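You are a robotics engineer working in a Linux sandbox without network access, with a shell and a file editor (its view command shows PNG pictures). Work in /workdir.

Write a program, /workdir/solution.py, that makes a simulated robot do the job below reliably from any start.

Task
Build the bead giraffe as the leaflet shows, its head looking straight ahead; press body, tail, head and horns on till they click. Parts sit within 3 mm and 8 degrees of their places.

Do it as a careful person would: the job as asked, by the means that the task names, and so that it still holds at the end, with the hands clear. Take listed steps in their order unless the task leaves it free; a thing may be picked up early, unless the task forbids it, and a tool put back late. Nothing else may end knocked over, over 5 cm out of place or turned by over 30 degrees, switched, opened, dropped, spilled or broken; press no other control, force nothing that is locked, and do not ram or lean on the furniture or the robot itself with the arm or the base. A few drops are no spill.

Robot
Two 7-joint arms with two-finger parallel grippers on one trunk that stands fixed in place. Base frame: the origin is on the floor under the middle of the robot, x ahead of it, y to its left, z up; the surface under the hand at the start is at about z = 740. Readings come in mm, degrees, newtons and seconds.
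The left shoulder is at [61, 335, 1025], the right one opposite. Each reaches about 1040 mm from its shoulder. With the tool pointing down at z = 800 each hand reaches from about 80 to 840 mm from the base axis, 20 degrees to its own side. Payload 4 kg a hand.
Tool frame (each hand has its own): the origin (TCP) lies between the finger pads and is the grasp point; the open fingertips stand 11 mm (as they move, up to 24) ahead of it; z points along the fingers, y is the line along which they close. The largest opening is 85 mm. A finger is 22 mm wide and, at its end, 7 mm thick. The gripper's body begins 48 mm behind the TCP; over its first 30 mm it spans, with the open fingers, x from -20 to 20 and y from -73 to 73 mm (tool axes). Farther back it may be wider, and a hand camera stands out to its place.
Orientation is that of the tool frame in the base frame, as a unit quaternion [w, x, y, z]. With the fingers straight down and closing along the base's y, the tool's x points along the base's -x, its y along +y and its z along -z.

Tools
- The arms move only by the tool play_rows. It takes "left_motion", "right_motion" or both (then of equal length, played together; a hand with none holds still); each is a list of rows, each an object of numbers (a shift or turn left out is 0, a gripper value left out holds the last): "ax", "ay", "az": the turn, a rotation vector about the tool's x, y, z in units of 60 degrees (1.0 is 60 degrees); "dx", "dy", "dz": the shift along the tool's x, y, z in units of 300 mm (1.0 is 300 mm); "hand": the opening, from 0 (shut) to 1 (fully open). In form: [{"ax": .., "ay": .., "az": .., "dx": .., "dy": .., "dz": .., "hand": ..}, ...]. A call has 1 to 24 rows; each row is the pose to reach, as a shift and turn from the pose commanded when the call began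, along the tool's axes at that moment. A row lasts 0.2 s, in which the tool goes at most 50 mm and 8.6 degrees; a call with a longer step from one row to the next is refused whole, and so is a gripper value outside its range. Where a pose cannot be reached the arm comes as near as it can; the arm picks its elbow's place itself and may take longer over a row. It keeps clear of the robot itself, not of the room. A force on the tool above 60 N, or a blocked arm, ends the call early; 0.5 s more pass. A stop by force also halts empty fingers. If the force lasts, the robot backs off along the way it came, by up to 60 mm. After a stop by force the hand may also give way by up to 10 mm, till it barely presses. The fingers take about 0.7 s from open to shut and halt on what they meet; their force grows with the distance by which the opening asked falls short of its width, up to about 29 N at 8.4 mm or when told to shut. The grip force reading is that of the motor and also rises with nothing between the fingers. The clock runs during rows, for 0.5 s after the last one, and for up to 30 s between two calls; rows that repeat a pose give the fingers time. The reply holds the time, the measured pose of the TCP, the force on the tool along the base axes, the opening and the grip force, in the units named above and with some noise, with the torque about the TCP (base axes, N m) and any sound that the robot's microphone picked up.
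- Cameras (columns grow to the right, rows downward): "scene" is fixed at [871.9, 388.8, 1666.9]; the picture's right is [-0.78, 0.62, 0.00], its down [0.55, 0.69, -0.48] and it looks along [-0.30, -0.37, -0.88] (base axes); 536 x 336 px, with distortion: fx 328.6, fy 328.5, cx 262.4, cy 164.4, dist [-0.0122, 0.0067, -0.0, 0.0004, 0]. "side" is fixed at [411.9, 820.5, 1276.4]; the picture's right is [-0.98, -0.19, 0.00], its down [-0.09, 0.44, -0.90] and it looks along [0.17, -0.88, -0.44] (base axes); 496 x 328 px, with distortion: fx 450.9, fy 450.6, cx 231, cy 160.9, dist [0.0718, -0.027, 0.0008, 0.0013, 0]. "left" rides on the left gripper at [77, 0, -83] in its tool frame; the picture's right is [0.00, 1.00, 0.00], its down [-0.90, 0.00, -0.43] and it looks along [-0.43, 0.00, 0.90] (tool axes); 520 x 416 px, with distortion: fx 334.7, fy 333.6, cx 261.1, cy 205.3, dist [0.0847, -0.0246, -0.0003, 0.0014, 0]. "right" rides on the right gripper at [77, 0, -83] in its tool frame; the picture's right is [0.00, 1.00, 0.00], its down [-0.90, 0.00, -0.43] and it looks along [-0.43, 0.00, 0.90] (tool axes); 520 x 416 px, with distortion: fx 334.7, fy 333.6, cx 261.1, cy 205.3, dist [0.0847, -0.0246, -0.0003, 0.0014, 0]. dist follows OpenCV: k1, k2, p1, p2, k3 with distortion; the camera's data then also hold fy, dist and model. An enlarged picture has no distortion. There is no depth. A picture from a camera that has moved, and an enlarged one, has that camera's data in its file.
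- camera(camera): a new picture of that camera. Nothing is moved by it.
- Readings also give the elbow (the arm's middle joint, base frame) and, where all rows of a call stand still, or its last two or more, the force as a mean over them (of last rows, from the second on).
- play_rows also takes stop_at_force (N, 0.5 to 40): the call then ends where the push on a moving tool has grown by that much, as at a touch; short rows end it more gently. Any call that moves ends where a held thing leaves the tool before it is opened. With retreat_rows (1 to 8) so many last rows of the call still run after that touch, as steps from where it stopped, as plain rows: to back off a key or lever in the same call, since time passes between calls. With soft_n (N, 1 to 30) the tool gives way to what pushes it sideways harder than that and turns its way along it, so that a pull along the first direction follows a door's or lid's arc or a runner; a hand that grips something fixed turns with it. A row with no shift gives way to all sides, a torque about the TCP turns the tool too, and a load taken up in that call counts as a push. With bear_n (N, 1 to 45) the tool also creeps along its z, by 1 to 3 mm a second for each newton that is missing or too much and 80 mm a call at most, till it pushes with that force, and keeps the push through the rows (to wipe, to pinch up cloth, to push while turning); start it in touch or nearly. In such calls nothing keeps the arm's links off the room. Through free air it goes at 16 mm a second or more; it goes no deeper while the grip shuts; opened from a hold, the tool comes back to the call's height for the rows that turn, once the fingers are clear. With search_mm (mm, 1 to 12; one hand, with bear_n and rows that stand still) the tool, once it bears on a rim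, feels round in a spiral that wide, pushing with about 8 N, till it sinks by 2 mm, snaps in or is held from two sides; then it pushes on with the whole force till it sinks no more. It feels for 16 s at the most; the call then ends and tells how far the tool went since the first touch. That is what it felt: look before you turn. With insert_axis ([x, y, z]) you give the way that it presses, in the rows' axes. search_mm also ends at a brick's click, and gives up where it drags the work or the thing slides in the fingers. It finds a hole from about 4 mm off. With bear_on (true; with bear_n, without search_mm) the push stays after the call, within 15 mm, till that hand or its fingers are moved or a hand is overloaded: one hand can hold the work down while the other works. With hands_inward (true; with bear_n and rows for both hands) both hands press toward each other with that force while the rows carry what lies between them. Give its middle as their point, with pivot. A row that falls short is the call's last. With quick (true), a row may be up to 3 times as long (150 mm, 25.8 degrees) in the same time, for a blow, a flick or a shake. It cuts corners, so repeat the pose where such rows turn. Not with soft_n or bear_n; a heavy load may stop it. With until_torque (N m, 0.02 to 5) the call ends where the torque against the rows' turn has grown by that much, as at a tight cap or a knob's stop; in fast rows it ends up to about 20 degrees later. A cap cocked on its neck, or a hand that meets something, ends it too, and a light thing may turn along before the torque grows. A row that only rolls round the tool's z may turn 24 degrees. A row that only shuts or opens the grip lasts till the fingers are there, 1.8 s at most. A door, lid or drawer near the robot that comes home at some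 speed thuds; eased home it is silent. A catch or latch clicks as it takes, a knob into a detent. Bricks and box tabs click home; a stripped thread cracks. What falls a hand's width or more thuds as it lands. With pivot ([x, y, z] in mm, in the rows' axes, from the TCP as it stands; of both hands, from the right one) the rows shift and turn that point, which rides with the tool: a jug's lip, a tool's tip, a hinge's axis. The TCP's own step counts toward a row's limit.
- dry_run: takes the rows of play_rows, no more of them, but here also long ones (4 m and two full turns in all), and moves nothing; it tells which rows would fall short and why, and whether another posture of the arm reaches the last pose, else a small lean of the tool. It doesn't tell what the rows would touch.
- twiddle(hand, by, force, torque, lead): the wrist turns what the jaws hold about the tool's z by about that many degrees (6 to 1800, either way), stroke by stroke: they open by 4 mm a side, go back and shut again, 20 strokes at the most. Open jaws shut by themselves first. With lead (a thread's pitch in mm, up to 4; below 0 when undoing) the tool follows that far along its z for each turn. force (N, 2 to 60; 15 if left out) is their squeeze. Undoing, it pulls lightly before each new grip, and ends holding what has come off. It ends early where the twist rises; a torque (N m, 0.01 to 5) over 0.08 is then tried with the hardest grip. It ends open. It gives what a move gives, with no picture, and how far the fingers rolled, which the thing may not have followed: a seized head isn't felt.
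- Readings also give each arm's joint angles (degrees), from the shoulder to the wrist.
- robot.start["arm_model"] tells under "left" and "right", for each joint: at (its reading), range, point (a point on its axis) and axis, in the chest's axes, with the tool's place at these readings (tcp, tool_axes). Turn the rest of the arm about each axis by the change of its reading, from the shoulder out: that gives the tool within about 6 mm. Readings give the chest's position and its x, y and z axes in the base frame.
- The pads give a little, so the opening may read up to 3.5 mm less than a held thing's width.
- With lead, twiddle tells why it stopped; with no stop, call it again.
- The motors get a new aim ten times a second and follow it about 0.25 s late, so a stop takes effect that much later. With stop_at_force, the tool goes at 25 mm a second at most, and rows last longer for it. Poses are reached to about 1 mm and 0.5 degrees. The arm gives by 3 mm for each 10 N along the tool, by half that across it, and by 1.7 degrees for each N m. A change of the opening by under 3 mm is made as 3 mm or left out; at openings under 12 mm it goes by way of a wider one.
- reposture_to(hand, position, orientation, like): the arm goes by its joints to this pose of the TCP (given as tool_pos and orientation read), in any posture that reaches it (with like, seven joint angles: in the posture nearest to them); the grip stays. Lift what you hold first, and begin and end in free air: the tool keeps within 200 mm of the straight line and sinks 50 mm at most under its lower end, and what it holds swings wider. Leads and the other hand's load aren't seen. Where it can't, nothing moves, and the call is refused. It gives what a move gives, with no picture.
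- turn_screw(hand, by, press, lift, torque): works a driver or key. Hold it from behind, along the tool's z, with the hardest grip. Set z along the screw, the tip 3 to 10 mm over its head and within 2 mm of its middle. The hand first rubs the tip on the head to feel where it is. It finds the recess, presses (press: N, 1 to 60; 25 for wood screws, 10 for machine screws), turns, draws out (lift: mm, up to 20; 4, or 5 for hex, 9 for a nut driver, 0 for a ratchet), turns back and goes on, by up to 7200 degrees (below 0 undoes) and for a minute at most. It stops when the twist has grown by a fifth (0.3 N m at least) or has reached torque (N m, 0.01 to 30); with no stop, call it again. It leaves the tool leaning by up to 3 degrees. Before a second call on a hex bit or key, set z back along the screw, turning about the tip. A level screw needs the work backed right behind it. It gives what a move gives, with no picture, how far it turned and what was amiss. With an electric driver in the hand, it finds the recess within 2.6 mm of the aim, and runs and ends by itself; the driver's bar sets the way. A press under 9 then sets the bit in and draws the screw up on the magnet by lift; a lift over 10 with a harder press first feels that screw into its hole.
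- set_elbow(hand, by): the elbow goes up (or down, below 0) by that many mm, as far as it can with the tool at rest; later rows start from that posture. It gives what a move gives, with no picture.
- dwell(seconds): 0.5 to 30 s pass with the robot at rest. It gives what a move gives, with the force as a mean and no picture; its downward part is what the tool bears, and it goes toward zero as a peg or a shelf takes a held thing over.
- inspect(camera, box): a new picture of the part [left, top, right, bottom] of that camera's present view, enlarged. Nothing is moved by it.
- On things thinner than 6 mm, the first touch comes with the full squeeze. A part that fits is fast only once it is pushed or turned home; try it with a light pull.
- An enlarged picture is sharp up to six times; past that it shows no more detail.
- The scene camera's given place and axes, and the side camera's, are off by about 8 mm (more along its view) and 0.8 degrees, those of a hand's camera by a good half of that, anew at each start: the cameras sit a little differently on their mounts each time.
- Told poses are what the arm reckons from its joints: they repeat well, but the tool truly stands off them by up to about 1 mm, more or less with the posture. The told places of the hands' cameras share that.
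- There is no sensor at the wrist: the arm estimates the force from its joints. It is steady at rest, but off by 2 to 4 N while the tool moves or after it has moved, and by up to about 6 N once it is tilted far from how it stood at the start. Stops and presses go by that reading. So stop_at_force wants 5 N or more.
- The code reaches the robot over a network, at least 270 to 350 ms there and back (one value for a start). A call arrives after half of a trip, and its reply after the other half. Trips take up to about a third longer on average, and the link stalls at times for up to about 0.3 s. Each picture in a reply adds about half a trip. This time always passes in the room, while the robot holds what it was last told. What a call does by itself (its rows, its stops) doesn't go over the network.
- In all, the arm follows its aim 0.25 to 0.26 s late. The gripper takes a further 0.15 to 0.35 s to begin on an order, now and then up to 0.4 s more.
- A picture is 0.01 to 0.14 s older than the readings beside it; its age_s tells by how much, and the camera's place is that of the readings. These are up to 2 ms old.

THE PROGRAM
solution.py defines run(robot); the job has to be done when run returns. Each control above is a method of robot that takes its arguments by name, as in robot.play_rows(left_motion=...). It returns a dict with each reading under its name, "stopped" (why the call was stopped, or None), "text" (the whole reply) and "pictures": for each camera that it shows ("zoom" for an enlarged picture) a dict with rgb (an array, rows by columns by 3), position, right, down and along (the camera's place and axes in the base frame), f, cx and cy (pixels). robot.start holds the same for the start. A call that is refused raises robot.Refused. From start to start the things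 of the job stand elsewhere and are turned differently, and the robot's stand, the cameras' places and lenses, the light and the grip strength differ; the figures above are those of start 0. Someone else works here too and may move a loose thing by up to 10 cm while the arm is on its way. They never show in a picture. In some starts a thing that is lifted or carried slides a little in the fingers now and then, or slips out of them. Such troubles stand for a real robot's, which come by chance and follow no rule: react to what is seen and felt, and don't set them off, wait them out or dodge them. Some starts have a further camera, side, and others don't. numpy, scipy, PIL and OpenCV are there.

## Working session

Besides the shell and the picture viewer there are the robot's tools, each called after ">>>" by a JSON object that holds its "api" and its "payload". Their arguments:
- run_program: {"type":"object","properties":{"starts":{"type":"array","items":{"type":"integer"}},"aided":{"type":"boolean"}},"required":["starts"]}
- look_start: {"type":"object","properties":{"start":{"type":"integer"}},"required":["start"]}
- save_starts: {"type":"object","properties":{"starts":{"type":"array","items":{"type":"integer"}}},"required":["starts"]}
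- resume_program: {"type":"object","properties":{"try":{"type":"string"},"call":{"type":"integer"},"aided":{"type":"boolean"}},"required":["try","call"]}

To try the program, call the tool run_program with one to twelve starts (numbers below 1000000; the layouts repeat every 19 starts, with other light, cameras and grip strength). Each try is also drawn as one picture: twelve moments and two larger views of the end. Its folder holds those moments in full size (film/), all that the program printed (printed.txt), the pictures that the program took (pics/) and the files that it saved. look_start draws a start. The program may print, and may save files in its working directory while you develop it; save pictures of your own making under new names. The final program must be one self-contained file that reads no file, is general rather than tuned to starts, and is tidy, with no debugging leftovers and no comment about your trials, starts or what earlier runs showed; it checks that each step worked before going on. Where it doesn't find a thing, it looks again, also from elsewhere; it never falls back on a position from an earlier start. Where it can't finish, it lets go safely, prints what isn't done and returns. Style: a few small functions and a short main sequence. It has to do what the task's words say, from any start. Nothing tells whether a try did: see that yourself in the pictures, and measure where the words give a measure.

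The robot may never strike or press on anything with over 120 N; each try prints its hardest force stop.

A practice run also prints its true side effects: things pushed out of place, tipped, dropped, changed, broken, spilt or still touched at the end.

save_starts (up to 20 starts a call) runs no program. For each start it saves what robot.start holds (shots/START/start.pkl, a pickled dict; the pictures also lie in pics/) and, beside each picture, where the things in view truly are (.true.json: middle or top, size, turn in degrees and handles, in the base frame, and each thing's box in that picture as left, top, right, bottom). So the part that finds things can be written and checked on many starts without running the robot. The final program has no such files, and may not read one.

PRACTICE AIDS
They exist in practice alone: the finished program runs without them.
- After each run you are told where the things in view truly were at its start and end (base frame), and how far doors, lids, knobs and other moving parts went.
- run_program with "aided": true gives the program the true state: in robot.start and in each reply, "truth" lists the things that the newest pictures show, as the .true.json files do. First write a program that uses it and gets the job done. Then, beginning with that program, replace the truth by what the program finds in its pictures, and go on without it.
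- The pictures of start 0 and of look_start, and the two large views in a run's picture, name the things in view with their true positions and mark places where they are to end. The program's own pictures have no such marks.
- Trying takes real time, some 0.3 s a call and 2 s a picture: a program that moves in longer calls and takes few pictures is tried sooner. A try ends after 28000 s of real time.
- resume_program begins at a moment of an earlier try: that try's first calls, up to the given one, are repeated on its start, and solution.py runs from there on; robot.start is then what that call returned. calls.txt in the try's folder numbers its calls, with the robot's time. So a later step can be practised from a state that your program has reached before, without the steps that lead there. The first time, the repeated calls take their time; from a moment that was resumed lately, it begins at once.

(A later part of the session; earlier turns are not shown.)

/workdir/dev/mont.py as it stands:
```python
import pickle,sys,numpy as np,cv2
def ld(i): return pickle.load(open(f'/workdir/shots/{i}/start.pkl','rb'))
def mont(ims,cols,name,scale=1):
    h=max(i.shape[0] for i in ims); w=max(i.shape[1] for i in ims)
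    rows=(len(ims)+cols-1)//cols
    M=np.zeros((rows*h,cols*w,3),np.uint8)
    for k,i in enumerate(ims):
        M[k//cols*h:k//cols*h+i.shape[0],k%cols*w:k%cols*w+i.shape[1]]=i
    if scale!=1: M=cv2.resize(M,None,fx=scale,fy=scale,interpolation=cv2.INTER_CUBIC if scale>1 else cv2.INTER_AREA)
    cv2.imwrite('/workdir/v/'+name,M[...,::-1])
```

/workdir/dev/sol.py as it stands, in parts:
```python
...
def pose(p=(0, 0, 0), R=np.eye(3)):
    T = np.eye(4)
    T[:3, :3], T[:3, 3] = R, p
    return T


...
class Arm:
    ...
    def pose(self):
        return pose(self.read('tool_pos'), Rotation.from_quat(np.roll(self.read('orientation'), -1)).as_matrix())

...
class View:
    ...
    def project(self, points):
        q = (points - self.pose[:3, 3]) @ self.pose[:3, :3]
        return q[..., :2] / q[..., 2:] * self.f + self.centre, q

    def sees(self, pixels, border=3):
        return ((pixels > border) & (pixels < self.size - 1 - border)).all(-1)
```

>>> {"api": "run_program", "payload": {"starts": [10,11,12,13,14,15,16,17,18], "aided": true}}

```text
start 10: the program ran to its end; ended at 158 s after 122 calls; force stops 0; side effects: none; picture: runs/013_start10/film.png
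truly, at the start (base frame, mm): giraffe base middle [616.0, 46.0, 793.0], turned 21.0 degrees; hoof bead middle [592.0, 290.0, 754.0], turned 22.0 degrees; leg bead middle [750.0, 10.0, 768.0], turned -154.0 degrees; hoof bead middle [611.0, 202.0, 754.0], turned -86.0 degrees; leg bead middle [687.0, 213.0, 768.0], turned 84.0 degrees; hoof bead middle [491.0, 122.0, 748.0], turned 2.0 degrees; leg bead middle [858.0, 216.0, 768.0], turned -175.0 degrees; hoof bead middle [509.0, 292.0, 748.0], turned -170.0 degrees; leg bead middle [770.0, 266.0, 768.0], turned 112.0 degrees; neck bead middle [504.0, -48.0, 748.0], turned -94.0 degrees; neck bead middle [492.0, -171.0, 748.0], turned 144.0 degrees; neck bead middle [489.0, 18.0, 748.0], turned 13.0 degrees; neck bead middle [656.0, -138.0, 754.0], turned -90.0 degrees; neck bead middle [867.0, 159.0, 751.0], turned -82.0 degrees; neck bead middle [687.0, -87.0, 754.0], turned -58.0 degrees; giraffe body middle [791.0, 124.0, 773.0], turned 78.0 degrees
truly, at the end (base frame, mm): giraffe base middle [616.0, 46.0, 793.0], turned 21.0 degrees; hoof bead middle [592.0, 290.0, 754.0], turned 22.0 degrees; leg bead middle [750.0, 10.0, 768.0], turned -154.0 degrees; hoof bead middle [611.0, 202.0, 754.0], turned -86.0 degrees; leg bead middle [687.0, 213.0, 768.0], turned 84.0 degrees; hoof bead middle [491.0, 122.0, 748.0], turned 2.0 degrees; leg bead middle [858.0, 216.0, 768.0], turned -175.0 degrees; hoof bead middle [509.0, 292.0, 748.0], turned -170.0 degrees; leg bead middle [770.0, 266.0, 768.0], turned 112.0 degrees; neck bead middle [504.0, -48.0, 748.0], turned -94.0 degrees; neck bead middle [492.0, -171.0, 748.0], turned 144.0 degrees; neck bead middle [489.0, 18.0, 748.0], turned 13.0 degrees; neck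 bead middle [656.0, -138.0, 754.0], turned -90.0 degrees; neck bead middle [867.0, 159.0, 751.0], turned -82.0 degrees; neck bead middle [687.0, -87.0, 754.0], turned -58.0 degrees; giraffe body middle [791.0, 124.0, 773.0], turned 78.0 degrees

start 11: the program ran to its end; ended at 155 s after 122 calls; force stops 0; side effects: none; picture: runs/013_start11/film.png
truly, at the start (base frame, mm): giraffe base middle [487.0, 46.0, 792.0], turned -13.0 degrees; hoof bead middle [493.0, 197.0, 750.0], turned 99.0 degrees; leg bead middle [663.0, 178.0, 768.0], turned 1.0 degrees; hoof bead middle [471.0, -106.0, 748.0], turned 56.0 degrees; leg bead middle [745.0, 229.0, 768.0], turned 164.0 degrees; hoof bead middle [567.0, 217.0, 754.0], turned 48.0 degrees; leg bead middle [761.0, 165.0, 768.0], turned 163.0 degrees; hoof bead middle [617.0, -59.0, 754.0], turned -174.0 degrees; leg bead middle [714.0, 78.0, 768.0], turned -45.0 degrees; neck bead middle [503.0, -226.0, 751.0], turned -61.0 degrees; neck bead middle [363.0, -97.0, 748.0], turned -20.0 degrees; neck bead middle [597.0, -105.0, 754.0], turned -25.0 degrees; neck bead middle [538.0, -118.0, 754.0], turned -83.0 degrees; neck bead middle [654.0, 57.0, 754.0], turned 161.0 degrees; neck bead middle [672.0, 2.0, 754.0], turned -147.0 degrees; giraffe body middle [764.0, 77.0, 773.0], turned -16.0 degrees
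truly, at the end (base frame, mm): giraffe base middle [487.0, 46.0, 792.0], turned -13.0 degrees; hoof bead middle [493.0, 197.0, 750.0], turned 99.0 degrees; leg bead middle [663.0, 178.0, 768.0], turned 1.0 degrees; hoof bead middle [471.0, -106.0, 748.0], turned 56.0 degrees; leg bead middle [745.0, 229.0, 768.0], turned 164.0 degrees; hoof bead middle [567.0, 217.0, 754.0], turned 48.0 degrees; leg bead middle [761.0, 165.0, 768.0], turned 163.0 degrees; hoof bead middle [617.0, -59.0, 754.0], turned -174.0 degrees; leg bead middle [714.0, 78.0, 768.0], turned -45.0 degrees; neck bead middle [503.0, -226.0, 751.0], turned -61.0 degrees; neck bead middle [363.0, -97.0, 748.0], turned -20.0 degrees; neck bead middle [597.0, -105.0, 754.0], turned -25.0 degrees; neck bead middle [538.0, -118.0, 754.0], turned -83.0 degrees; neck bead middle [654.0, 57.0, 754.0], turned 161.0 degrees; neck bead middle [672.0, 2.0, 754.0], turned -147.0 degrees; giraffe body middle [764.0, 77.0, 773.0], turned -16.0 degrees

start 12: the program ran to its end; ended at 151 s after 119 calls; force stops 0; side effects: none; picture: runs/013_start12/film.png
truly, at the start (base frame, mm): giraffe base middle [484.0, -86.0, 791.0], turned -156.0 degrees; hoof bead middle [612.0, 39.0, 754.0], turned -133.0 degrees; leg bead middle [709.0, 78.0, 768.0], turned -146.0 degrees; hoof bead middle [531.0, 81.0, 754.0], turned 63.0 degrees; leg bead middle [741.0, -9.0, 768.0], turned 138.0 degrees; hoof bead middle [462.0, -188.0, 748.0], turned -77.0 degrees; leg bead middle [639.0, -75.0, 768.0], turned -139.0 degrees; hoof bead middle [352.0, 61.0, 748.0], turned -146.0 degrees; leg bead middle [754.0, 29.0, 768.0], turned -145.0 degrees; neck bead middle [496.0, 28.0, 748.0], turned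 2.0 degrees; neck bead middle [521.0, -197.0, 754.0], turned -81.0 degrees; neck bead middle [617.0, -35.0, 754.0], turned -15.0 degrees; neck bead middle [445.0, 63.0, 748.0], turned -102.0 degrees; neck bead middle [656.0, 53.0, 754.0], turned 106.0 degrees; neck bead middle [784.0, -79.0, 754.0], turned -154.0 degrees; giraffe body middle [778.0, -285.0, 773.0], turned 70.0 degrees
truly, at the end (base frame, mm): giraffe base middle [484.0, -86.0, 791.0], turned -156.0 degrees; hoof bead middle [612.0, 39.0, 754.0], turned -133.0 degrees; leg bead middle [709.0, 78.0, 768.0], turned -146.0 degrees; hoof bead middle [531.0, 81.0, 754.0], turned 63.0 degrees; leg bead middle [741.0, -9.0, 768.0], turned 138.0 degrees; hoof bead middle [462.0, -188.0, 748.0], turned -77.0 degrees; leg bead middle [639.0, -75.0, 768.0], turned -139.0 degrees; hoof bead middle [352.0, 61.0, 748.0], turned -146.0 degrees; leg bead middle [754.0, 29.0, 768.0], turned -145.0 degrees; neck bead middle [496.0, 28.0, 748.0], turned 2.0 degrees; neck bead middle [521.0, -197.0, 754.0], turned -81.0 degrees; neck bead middle [617.0, -35.0, 754.0], turned -15.0 degrees; neck bead middle [445.0, 63.0, 748.0], turned -102.0 degrees; neck bead middle [656.0, 53.0, 754.0], turned 106.0 degrees; neck bead middle [784.0, -79.0, 754.0], turned -154.0 degrees; giraffe body middle [778.0, -285.0, 773.0], turned 70.0 degrees
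no cal left 20 28

start 13: the program ran to its end; ended at 198 s after 205 calls; force stops 0; side effects: none; picture: runs/013_start13/film.png
truly, at the start (base frame, mm): giraffe base middle [550.0, 87.0, 793.0], turned 50.0 degrees; hoof bead middle [524.0, 305.0, 754.0], turned -84.0 degrees; leg bead middle [753.0, 149.0, 768.0], turned -4.0 degrees; hoof bead middle [356.0, 81.0, 748.0], turned -62.0 degrees; leg bead middle [703.0, 230.0, 768.0], turned -30.0 degrees; hoof bead middle [563.0, 203.0, 754.0], turned -163.0 degrees; leg bead middle [596.0, 258.0, 768.0], turned -35.0 degrees; hoof bead middle [445.0, 267.0, 750.0], turned 89.0 degrees; leg bead middle [696.0, 306.0, 768.0], turned -12.0 degrees; neck bead middle [543.0, 247.0, 754.0], turned 14.0 degrees; neck bead middle [412.0, 50.0, 748.0], turned -117.0 degrees; neck bead middle [561.0, -56.0, 754.0], turned -177.0 degrees; neck bead middle [405.0, 148.0, 748.0], turned -74.0 degrees; neck bead middle [739.0, -27.0, 754.0], turned -100.0 degrees; neck bead middle [753.0, 33.0, 754.0], turned -161.0 degrees; giraffe body middle [685.0, 125.0, 819.0], turned -84.0 degrees
truly, at the end (base frame, mm): giraffe base middle [550.0, 87.0, 793.0], turned 50.0 degrees; hoof bead middle [524.0, 305.0, 754.0], turned -84.0 degrees; leg bead middle [753.0, 149.0, 768.0], turned -4.0 degrees; hoof bead middle [356.0, 81.0, 748.0], turned -62.0 degrees; leg bead middle [703.0, 230.0, 768.0], turned -30.0 degrees; hoof bead middle [563.0, 203.0, 754.0], turned -163.0 degrees; leg bead middle [596.0, 258.0, 768.0], turned -35.0 degrees; hoof bead middle [445.0, 267.0, 750.0], turned 89.0 degrees; leg bead middle [696.0, 306.0, 768.0], turned -12.0 degrees; neck bead middle [543.0,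 247.0, 754.0], turned 14.0 degrees; neck bead middle [412.0, 50.0, 748.0], turned -117.0 degrees; neck bead middle [561.0, -56.0, 754.0], turned -177.0 degrees; neck bead middle [405.0, 148.0, 748.0], turned -74.0 degrees; neck bead middle [739.0, -27.0, 754.0], turned -100.0 degrees; neck bead middle [753.0, 33.0, 754.0], turned -161.0 degrees; giraffe body middle [685.0, 125.0, 819.0], turned -84.0 degrees

start 14: the program ran to its end; ended at 157 s after 122 calls; force stops 0; side effects: none; picture: runs/013_start14/film.png
truly, at the start (base frame, mm): giraffe base middle [535.0, -95.0, 793.0], turned -90.0 degrees; hoof bead middle [412.0, 4.0, 748.0], turned -43.0 degrees; leg bead middle [747.0, -132.0, 768.0], turned -122.0 degrees; hoof bead middle [451.0, -118.0, 750.0], turned -70.0 degrees; leg bead middle [651.0, -111.0, 768.0], turned -128.0 degrees; hoof bead middle [589.0, 132.0, 754.0], turned -2.0 degrees; leg bead middle [743.0, 107.0, 768.0], turned -153.0 degrees; hoof bead middle [445.0, 102.0, 748.0], turned 16.0 degrees; leg bead middle [654.0, 130.0, 768.0], turned -78.0 degrees; neck bead middle [346.0, -185.0, 748.0], turned -63.0 degrees; neck bead middle [475.0, -315.0, 754.0], turned -109.0 degrees; neck bead middle [529.0, 52.0, 754.0], turned 102.0 degrees; neck bead middle [395.0, -339.0, 748.0], turned 70.0 degrees; neck bead middle [612.0, 10.0, 754.0], turned 117.0 degrees; neck bead middle [624.0, -187.0, 754.0], turned -165.0 degrees; giraffe body middle [721.0, -23.0, 783.0], turned -90.0 degrees
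truly, at the end (base frame, mm): giraffe base middle [535.0, -95.0, 793.0], turned -90.0 degrees; hoof bead middle [412.0, 4.0, 748.0], turned -43.0 degrees; leg bead middle [747.0, -132.0, 768.0], turned -122.0 degrees; hoof bead middle [451.0, -118.0, 750.0], turned -70.0 degrees; leg bead middle [651.0, -111.0, 768.0], turned -128.0 degrees; hoof bead middle [589.0, 132.0, 754.0], turned -2.0 degrees; leg bead middle [743.0, 107.0, 768.0], turned -153.0 degrees; hoof bead middle [445.0, 102.0, 748.0], turned 16.0 degrees; leg bead middle [654.0, 130.0, 768.0], turned -78.0 degrees; neck bead middle [346.0, -185.0, 748.0], turned -63.0 degrees; neck bead middle [475.0, -315.0, 754.0], turned -109.0 degrees; neck bead middle [529.0, 52.0, 754.0], turned 102.0 degrees; neck bead middle [395.0, -339.0, 748.0], turned 70.0 degrees; neck bead middle [612.0, 10.0, 754.0], turned 117.0 degrees; neck bead middle [624.0, -187.0, 754.0], turned -165.0 degrees; giraffe body middle [721.0, -23.0, 783.0], turned -90.0 degrees

start 15: the program ran to its end; ended at 155 s after 122 calls; force stops 0; side effects: none; picture: runs/013_start15/film.png
truly, at the start (base frame, mm): giraffe base middle [585.0, 5.0, 793.0], turned -90.0 degrees; hoof bead middle [592.0, 114.0, 754.0], turned -71.0 degrees; leg bead middle [662.0, -27.0, 768.0], turned 48.0 degrees; hoof bead middle [471.0, 172.0, 748.0], turned 168.0 degrees; leg bead middle [639.0, 164.0, 768.0], turned 36.0 degrees; hoof bead middle [404.0, 204.0, 748.0], turned 9.0 degrees; leg bead middle [787.0, -71.0, 768.0], turned 58.0 degrees; hoof bead middle [418.0, 7.0, 748.0], turned -19.0 degrees; leg bead middle [667.0, 118.0, 768.0], turned -38.0 degrees; neck bead middle [435.0, -210.0, 748.0],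 turned 97.0 degrees; neck bead middle [530.0, -195.0, 754.0], turned 131.0 degrees; neck bead middle [500.0, -8.0, 751.0], turned -64.0 degrees; neck bead middle [445.0, -51.0, 748.0], turned 103.0 degrees; neck bead middle [738.0, -71.0, 754.0], turned -105.0 degrees; neck bead middle [744.0, -180.0, 754.0], turned -11.0 degrees; giraffe body middle [709.0, 38.0, 773.0], turned 25.0 degrees
truly, at the end (base frame, mm): giraffe base middle [585.0, 5.0, 793.0], turned -90.0 degrees; hoof bead middle [592.0, 114.0, 754.0], turned -71.0 degrees; leg bead middle [662.0, -27.0, 768.0], turned 48.0 degrees; hoof bead middle [471.0, 172.0, 748.0], turned 168.0 degrees; leg bead middle [639.0, 164.0, 768.0], turned 36.0 degrees; hoof bead middle [404.0, 204.0, 748.0], turned 9.0 degrees; leg bead middle [787.0, -71.0, 768.0], turned 58.0 degrees; hoof bead middle [418.0, 7.0, 748.0], turned -19.0 degrees; leg bead middle [667.0, 118.0, 768.0], turned -38.0 degrees; neck bead middle [435.0, -210.0, 748.0], turned 97.0 degrees; neck bead middle [530.0, -195.0, 754.0], turned 131.0 degrees; neck bead middle [500.0, -8.0, 751.0], turned -64.0 degrees; neck bead middle [445.0, -51.0, 748.0], turned 103.0 degrees; neck bead middle [738.0, -71.0, 754.0], turned -105.0 degrees; neck bead middle [744.0, -180.0, 754.0], turned -11.0 degrees; giraffe body middle [709.0, 38.0, 773.0], turned 25.0 degrees

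start 16: the program ran to its end; ended at 157 s after 122 calls; force stops 0; side effects: none; picture: runs/013_start16/film.png
truly, at the start (base frame, mm): giraffe base middle [530.0, -61.0, 793.0], turned 92.0 degrees; hoof bead middle [390.0, 37.0, 748.0], turned -16.0 degrees; leg bead middle [655.0, 116.0, 768.0], turned -20.0 degrees; hoof bead middle [534.0, 239.0, 754.0], turned 44.0 degrees; leg bead middle [780.0, 191.0, 758.0], turned 142.0 degrees; hoof bead middle [451.0, 129.0, 751.0], turned -125.0 degrees; leg bead middle [626.0, 42.0, 768.0], turned -93.0 degrees; hoof bead middle [521.0, 134.0, 754.0], turned 12.0 degrees; leg bead middle [660.0, 223.0, 768.0], turned 38.0 degrees; neck bead middle [464.0, -233.0, 754.0], turned -33.0 degrees; neck bead middle [368.0, -89.0, 748.0], turned 32.0 degrees; neck bead middle [452.0, -185.0, 751.0], turned -53.0 degrees; neck bead middle [333.0, -170.0, 748.0], turned -132.0 degrees; neck bead middle [669.0, 152.0, 754.0], turned 0.0 degrees; neck bead middle [669.0, -193.0, 754.0], turned 64.0 degrees; giraffe body middle [685.0, 25.0, 819.0], turned -84.0 degrees
truly, at the end (base frame, mm): giraffe base middle [530.0, -61.0, 793.0], turned 92.0 degrees; hoof bead middle [390.0, 37.0, 748.0], turned -16.0 degrees; leg bead middle [655.0, 116.0, 768.0], turned -20.0 degrees; hoof bead middle [534.0, 239.0, 754.0], turned 44.0 degrees; leg bead middle [780.0, 191.0, 758.0], turned 142.0 degrees; hoof bead middle [451.0, 129.0, 751.0], turned -125.0 degrees; leg bead middle [626.0, 42.0, 768.0], turned -93.0 degrees; hoof bead middle [521.0, 134.0, 754.0], turned 12.0 degrees; leg bead middle [660.0, 223.0, 768.0], turned 38.0 degrees; neck bead middle [464.0, -233.0, 754.0], turned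 -33.0 degrees; neck bead middle [368.0, -89.0, 748.0], turned 32.0 degrees; neck bead middle [452.0, -185.0, 751.0], turned -53.0 degrees; neck bead middle [333.0, -170.0, 748.0], turned -132.0 degrees; neck bead middle [669.0, 152.0, 754.0], turned 0.0 degrees; neck bead middle [669.0, -193.0, 754.0], turned 64.0 degrees; giraffe body middle [685.0, 25.0, 819.0], turned -84.0 degrees

start 17: the program ran to its end; ended at 156 s after 122 calls; force stops 0; side effects: none; picture: runs/013_start17/film.png
truly, at the start (base frame, mm): giraffe base middle [585.0, -45.0, 793.0], turned -90.0 degrees; hoof bead middle [412.0, -187.0, 748.0], turned 94.0 degrees; leg bead middle [832.0, 102.0, 759.0], turned 37.0 degrees; hoof bead middle [454.0, -46.0, 748.0], turned -38.0 degrees; leg bead middle [660.0, -12.0, 768.0], turned -168.0 degrees; hoof bead middle [565.0, 174.0, 754.0], turned 132.0 degrees; leg bead middle [688.0, -104.0, 768.0], turned 172.0 degrees; hoof bead middle [500.0, 10.0, 750.0], turned -92.0 degrees; leg bead middle [668.0, 116.0, 768.0], turned 25.0 degrees; neck bead middle [494.0, -271.0, 751.0], turned -95.0 degrees; neck bead middle [562.0, 59.0, 754.0], turned -37.0 degrees; neck bead middle [439.0, -133.0, 748.0], turned -139.0 degrees; neck bead middle [497.0, -101.0, 748.0], turned 74.0 degrees; neck bead middle [686.0, -139.0, 754.0], turned 1.0 degrees; neck bead middle [662.0, -238.0, 754.0], turned -90.0 degrees; giraffe body middle [775.0, -107.0, 773.0], turned -10.0 degrees
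truly, at the end (base frame, mm): giraffe base middle [585.0, -45.0, 793.0], turned -90.0 degrees; hoof bead middle [412.0, -187.0, 748.0], turned 94.0 degrees; leg bead middle [832.0, 102.0, 759.0], turned 37.0 degrees; hoof bead middle [454.0, -46.0, 748.0], turned -38.0 degrees; leg bead middle [660.0, -12.0, 768.0], turned -168.0 degrees; hoof bead middle [565.0, 174.0, 754.0], turned 132.0 degrees; leg bead middle [688.0, -104.0, 768.0], turned 172.0 degrees; hoof bead middle [500.0, 10.0, 750.0], turned -92.0 degrees; leg bead middle [668.0, 116.0, 768.0], turned 25.0 degrees; neck bead middle [494.0, -271.0, 751.0], turned -95.0 degrees; neck bead middle [562.0, 59.0, 754.0], turned -37.0 degrees; neck bead middle [439.0, -133.0, 748.0], turned -139.0 degrees; neck bead middle [497.0, -101.0, 748.0], turned 74.0 degrees; neck bead middle [686.0, -139.0, 754.0], turned 1.0 degrees; neck bead middle [662.0, -238.0, 754.0], turned -90.0 degrees; giraffe body middle [775.0, -107.0, 773.0], turned -10.0 degrees

start 18: the program ran to its end; ended at 153 s after 122 calls; force stops 0; side effects: none; picture: runs/013_start18/film.png
truly, at the start (base frame, mm): giraffe base middle [585.0, -45.0, 793.0], turned -90.0 degrees; hoof bead middle [419.0, -74.0, 748.0], turned 125.0 degrees; leg bead middle [808.0, -34.0, 768.0], turned 12.0 degrees; hoof bead middle [573.0, 174.0, 754.0], turned 64.0 degrees; leg bead middle [646.0, 84.0, 768.0], turned -104.0 degrees; hoof bead middle [436.0, 2.0, 748.0], turned 82.0 degrees; leg bead middle [801.0, 172.0, 768.0], turned -77.0 degrees; hoof bead middle [484.0, -48.0, 748.0], turned -81.0 degrees; leg bead middle [794.0, 51.0, 768.0], turned 88.0 degrees; neck bead middle [551.0, 86.0, 754.0], turned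 -133.0 degrees; neck bead middle [388.0, -132.0, 748.0], turned -78.0 degrees; neck bead middle [503.0, -260.0, 751.0], turned 53.0 degrees; neck bead middle [558.0, -225.0, 754.0], turned 116.0 degrees; neck bead middle [809.0, -127.0, 754.0], turned -177.0 degrees; neck bead middle [738.0, 63.0, 754.0], turned -159.0 degrees; giraffe body middle [702.0, -196.0, 773.0], turned 12.0 degrees
truly, at the end (base frame, mm): giraffe base middle [585.0, -45.0, 793.0], turned -90.0 degrees; hoof bead middle [419.0, -74.0, 748.0], turned 125.0 degrees; leg bead middle [808.0, -34.0, 768.0], turned 12.0 degrees; hoof bead middle [573.0, 174.0, 754.0], turned 64.0 degrees; leg bead middle [646.0, 84.0, 768.0], turned -104.0 degrees; hoof bead middle [436.0, 2.0, 748.0], turned 82.0 degrees; leg bead middle [801.0, 172.0, 768.0], turned -77.0 degrees; hoof bead middle [484.0, -48.0, 748.0], turned -81.0 degrees; leg bead middle [794.0, 51.0, 768.0], turned 88.0 degrees; neck bead middle [551.0, 86.0, 754.0], turned -133.0 degrees; neck bead middle [388.0, -132.0, 748.0], turned -78.0 degrees; neck bead middle [503.0, -260.0, 751.0], turned 53.0 degrees; neck bead middle [558.0, -225.0, 754.0], turned 116.0 degrees; neck bead middle [809.0, -127.0, 754.0], turned -177.0 degrees; neck bead middle [738.0, 63.0, 754.0], turned -159.0 degrees; giraffe body middle [702.0, -196.0, 773.0], turned 12.0 degrees
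```

```bash
cd /workdir; mkdir -p data; for i in $(seq 0 18); do cp runs/01[23]_start$i/survey.pkl data/s$i.pkl; done; du -sh data runs; df -h . | tail -1
```

```text
628M	data
1.3G	runs
/dev/vda        252G  3.3G   78G   5% /
```

```bash
cd /workdir
python3 - <<'EOF'
import pickle,sys; sys.path.insert(0,'dev')
from mont import *
ims=[]
for n in range(19):
    d=pickle.load(open(f'data/s{n}.pkl','rb')); L=[c for t,s,c in d['log'] if t=='survey']
    ims.append(L[18+7]['rgb'])
ims.append(L[18+16]['rgb'])
mont(ims,5,'a.png',.62)
EOF
```

```text
(no output)
```

View /workdir/v/a.png

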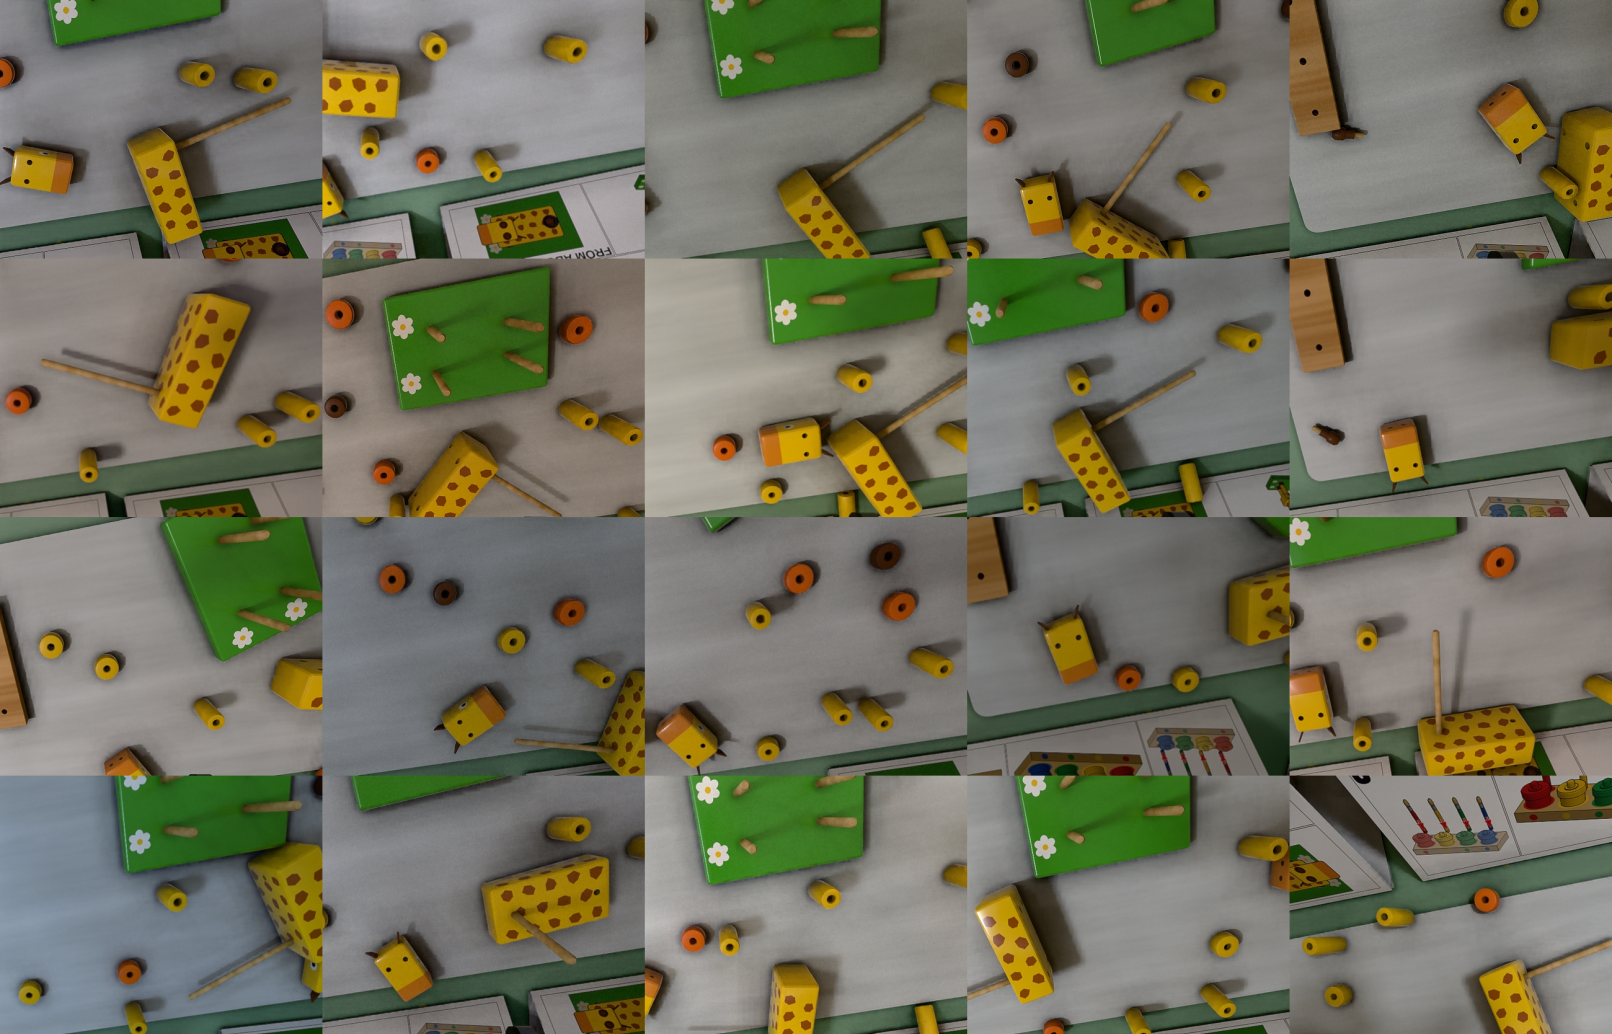

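```bash
cd /workdir && python3 - <<'EOF'
import pickle,sys; sys.path.insert(0,'dev')
from mont import *
from sol import *
ims=[]
gx,gy=np.meshgrid(np.arange(1000,200,-3.),np.arange(600,-600,-3.),indexing='ij')
P=np.stack([gx,gy,gx*0+744],-1)
class A: correction=np.eye(4); white=np.ones(3)
sift=cv2.SIFT_create(600)
for n in range(19):
    d=pickle.load(open(f'data/s{n}.pkl','rb')); V=[View(c,A) for t,s,c in d['log'] if t=='survey']
    S=[]
    for v in V:
        uv,q=v.project(P); im=cv2.remap(v.rgb,uv.astype(np.float32),None,cv2.INTER_LINEAR).astype(np.float32); im[~v.sees(uv)]=np.nan; S.append(im)
    import warnings; warnings.simplefilter('ignore')
    M=np.clip(np.nan_to_num(np.nanmedian(S,0))*1.3,0,255).astype(np.uint8); cv2.putText(M,str(n),(3,20),0,.7,(255,255,0),2); ims.append(M)
    F=[sift.detectAndCompute(cv2.cvtColor(v.rgb,cv2.COLOR_RGB2GRAY),None) for v in V]; pts=[]
    for i,j in itertools.combinations(range(len(V)),2):
        if V[i].pose[0,3]<500 or V[j].pose[0,3]<500 or np.linalg.norm(V[i].pose[:3,3]-V[j].pose[:3,3])<80 or len(F[i][0])<10 or len(F[j][0])<10: continue
        for a,b in cv2.BFMatcher().knnMatch(F[i][1],F[j][1],k=2):
            if a.distance<.7*b.distance:
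                r=[v.pose[:3,:3]@np.r_[(np.array(k.pt)-v.centre)/v.f,1] for v,k in((V[i],F[i][0][a.queryIdx]),(V[j],F[j][0][a.trainIdx]))]
                t,res=np.linalg.lstsq(np.c_[r[0],-r[1]],V[j].pose[:3,3]-V[i].pose[:3,3])[:2]
                if len(res) and res[0]<64: pts.append(V[i].pose[:3,3]+t[0]*r[0])
    pts=np.array(pts); pts=pts[(pts[:,2]>760)&(pts[:,0]>750)]
    out=[]
    for sel in (pts[:,1]>-50,pts[:,1]<-150):
        p=pts[sel]
        f=least_squares(lambda x:p[:,0]-x[0]-x[1]*(p[:,2]-740)-x[2]*p[:,1],[850,.7,0],loss='cauchy',f_scale=3)
        out.append((len(p),round(f.x[0]),round(np.degrees(np.arctan2(1,f.x[1])),1),round(np.degrees(f.x[2]),1),round(np.mean(abs(f.fun)<6),2)))
    print(n,[tuple(map(float,o)) for o in out])
mont(ims,4,'a.png')
EOF
```

```text
0 [(13.0, 777.0, 61.8, -1.3, 0.85), (0.0, 850.0, 55.0, 0.0, nan)]
1 [(35.0, 785.0, 57.1, -6.2, 0.83), (26.0, 797.0, 56.6, 1.7, 0.96)]
2 [(8.0, 854.0, 142.2, 8.0, 0.75), (0.0, 850.0, 55.0, 0.0, nan)]
3 [(2.0, 850.0, 123.6, 50.2, 1.0), (0.0, 850.0, 55.0, 0.0, nan)]
4 [(5.0, 857.0, 67.5, -1.2, 0.8), (1.0, 850.0, 55.3, 3.4, 1.0)]
5 [(10.0, 795.0, 70.4, 2.5, 0.8), (4.0, 889.0, 143.3, 5.2, 1.0)]
6 [(0.0, 850.0, 55.0, 0.0, nan), (5.0, 1246.0, 95.1, 95.9, 0.8)]
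7 [(2.0, 850.0, 82.8, -148.4, 1.0), (0.0, 850.0, 55.0, 0.0, nan)]
8 [(0.0, 850.0, 55.0, 0.0, nan), (0.0, 850.0, 55.0, 0.0, nan)]
9 [(24.0, 798.0, 58.2, -4.1, 0.92), (2.0, 850.0, 32.7, 217.2, 1.0)]
10 [(2.0, 850.0, 154.2, 6.9, 1.0), (0.0, 850.0, 55.0, 0.0, nan)]
11 [(11.0, 855.0, 155.1, 10.2, 0.55), (0.0, 850.0, 55.0, 0.0, nan)]
12 [(8.0, 809.0, 46.3, 3.3, 0.75), (0.0, 850.0, 55.0, 0.0, nan)]
13 [(30.0, 785.0, 61.5, 0.4, 0.6), (6.0, 838.0, 93.8, 5.9, 0.67)]
14 [(17.0, 796.0, 90.8, 4.3, 0.71), (7.0, 788.0, 61.6, 1.2, 0.86)]
15 [(4.0, 784.0, 120.3, 1.1, 1.0), (0.0, 850.0, 55.0, 0.0, nan)]
16 [(6.0, 759.0, 88.9, 7.1, 0.83), (8.0, 823.0, 62.7, 2.4, 1.0)]
17 [(4.0, 795.0, 114.2, 6.8, 1.0), (1.0, 850.0, 58.6, 31.9, 1.0)]
18 [(8.0, 843.0, 95.1, 0.8, 0.62), (0.0, 850.0, 55.0, 0.0, nan)]
```

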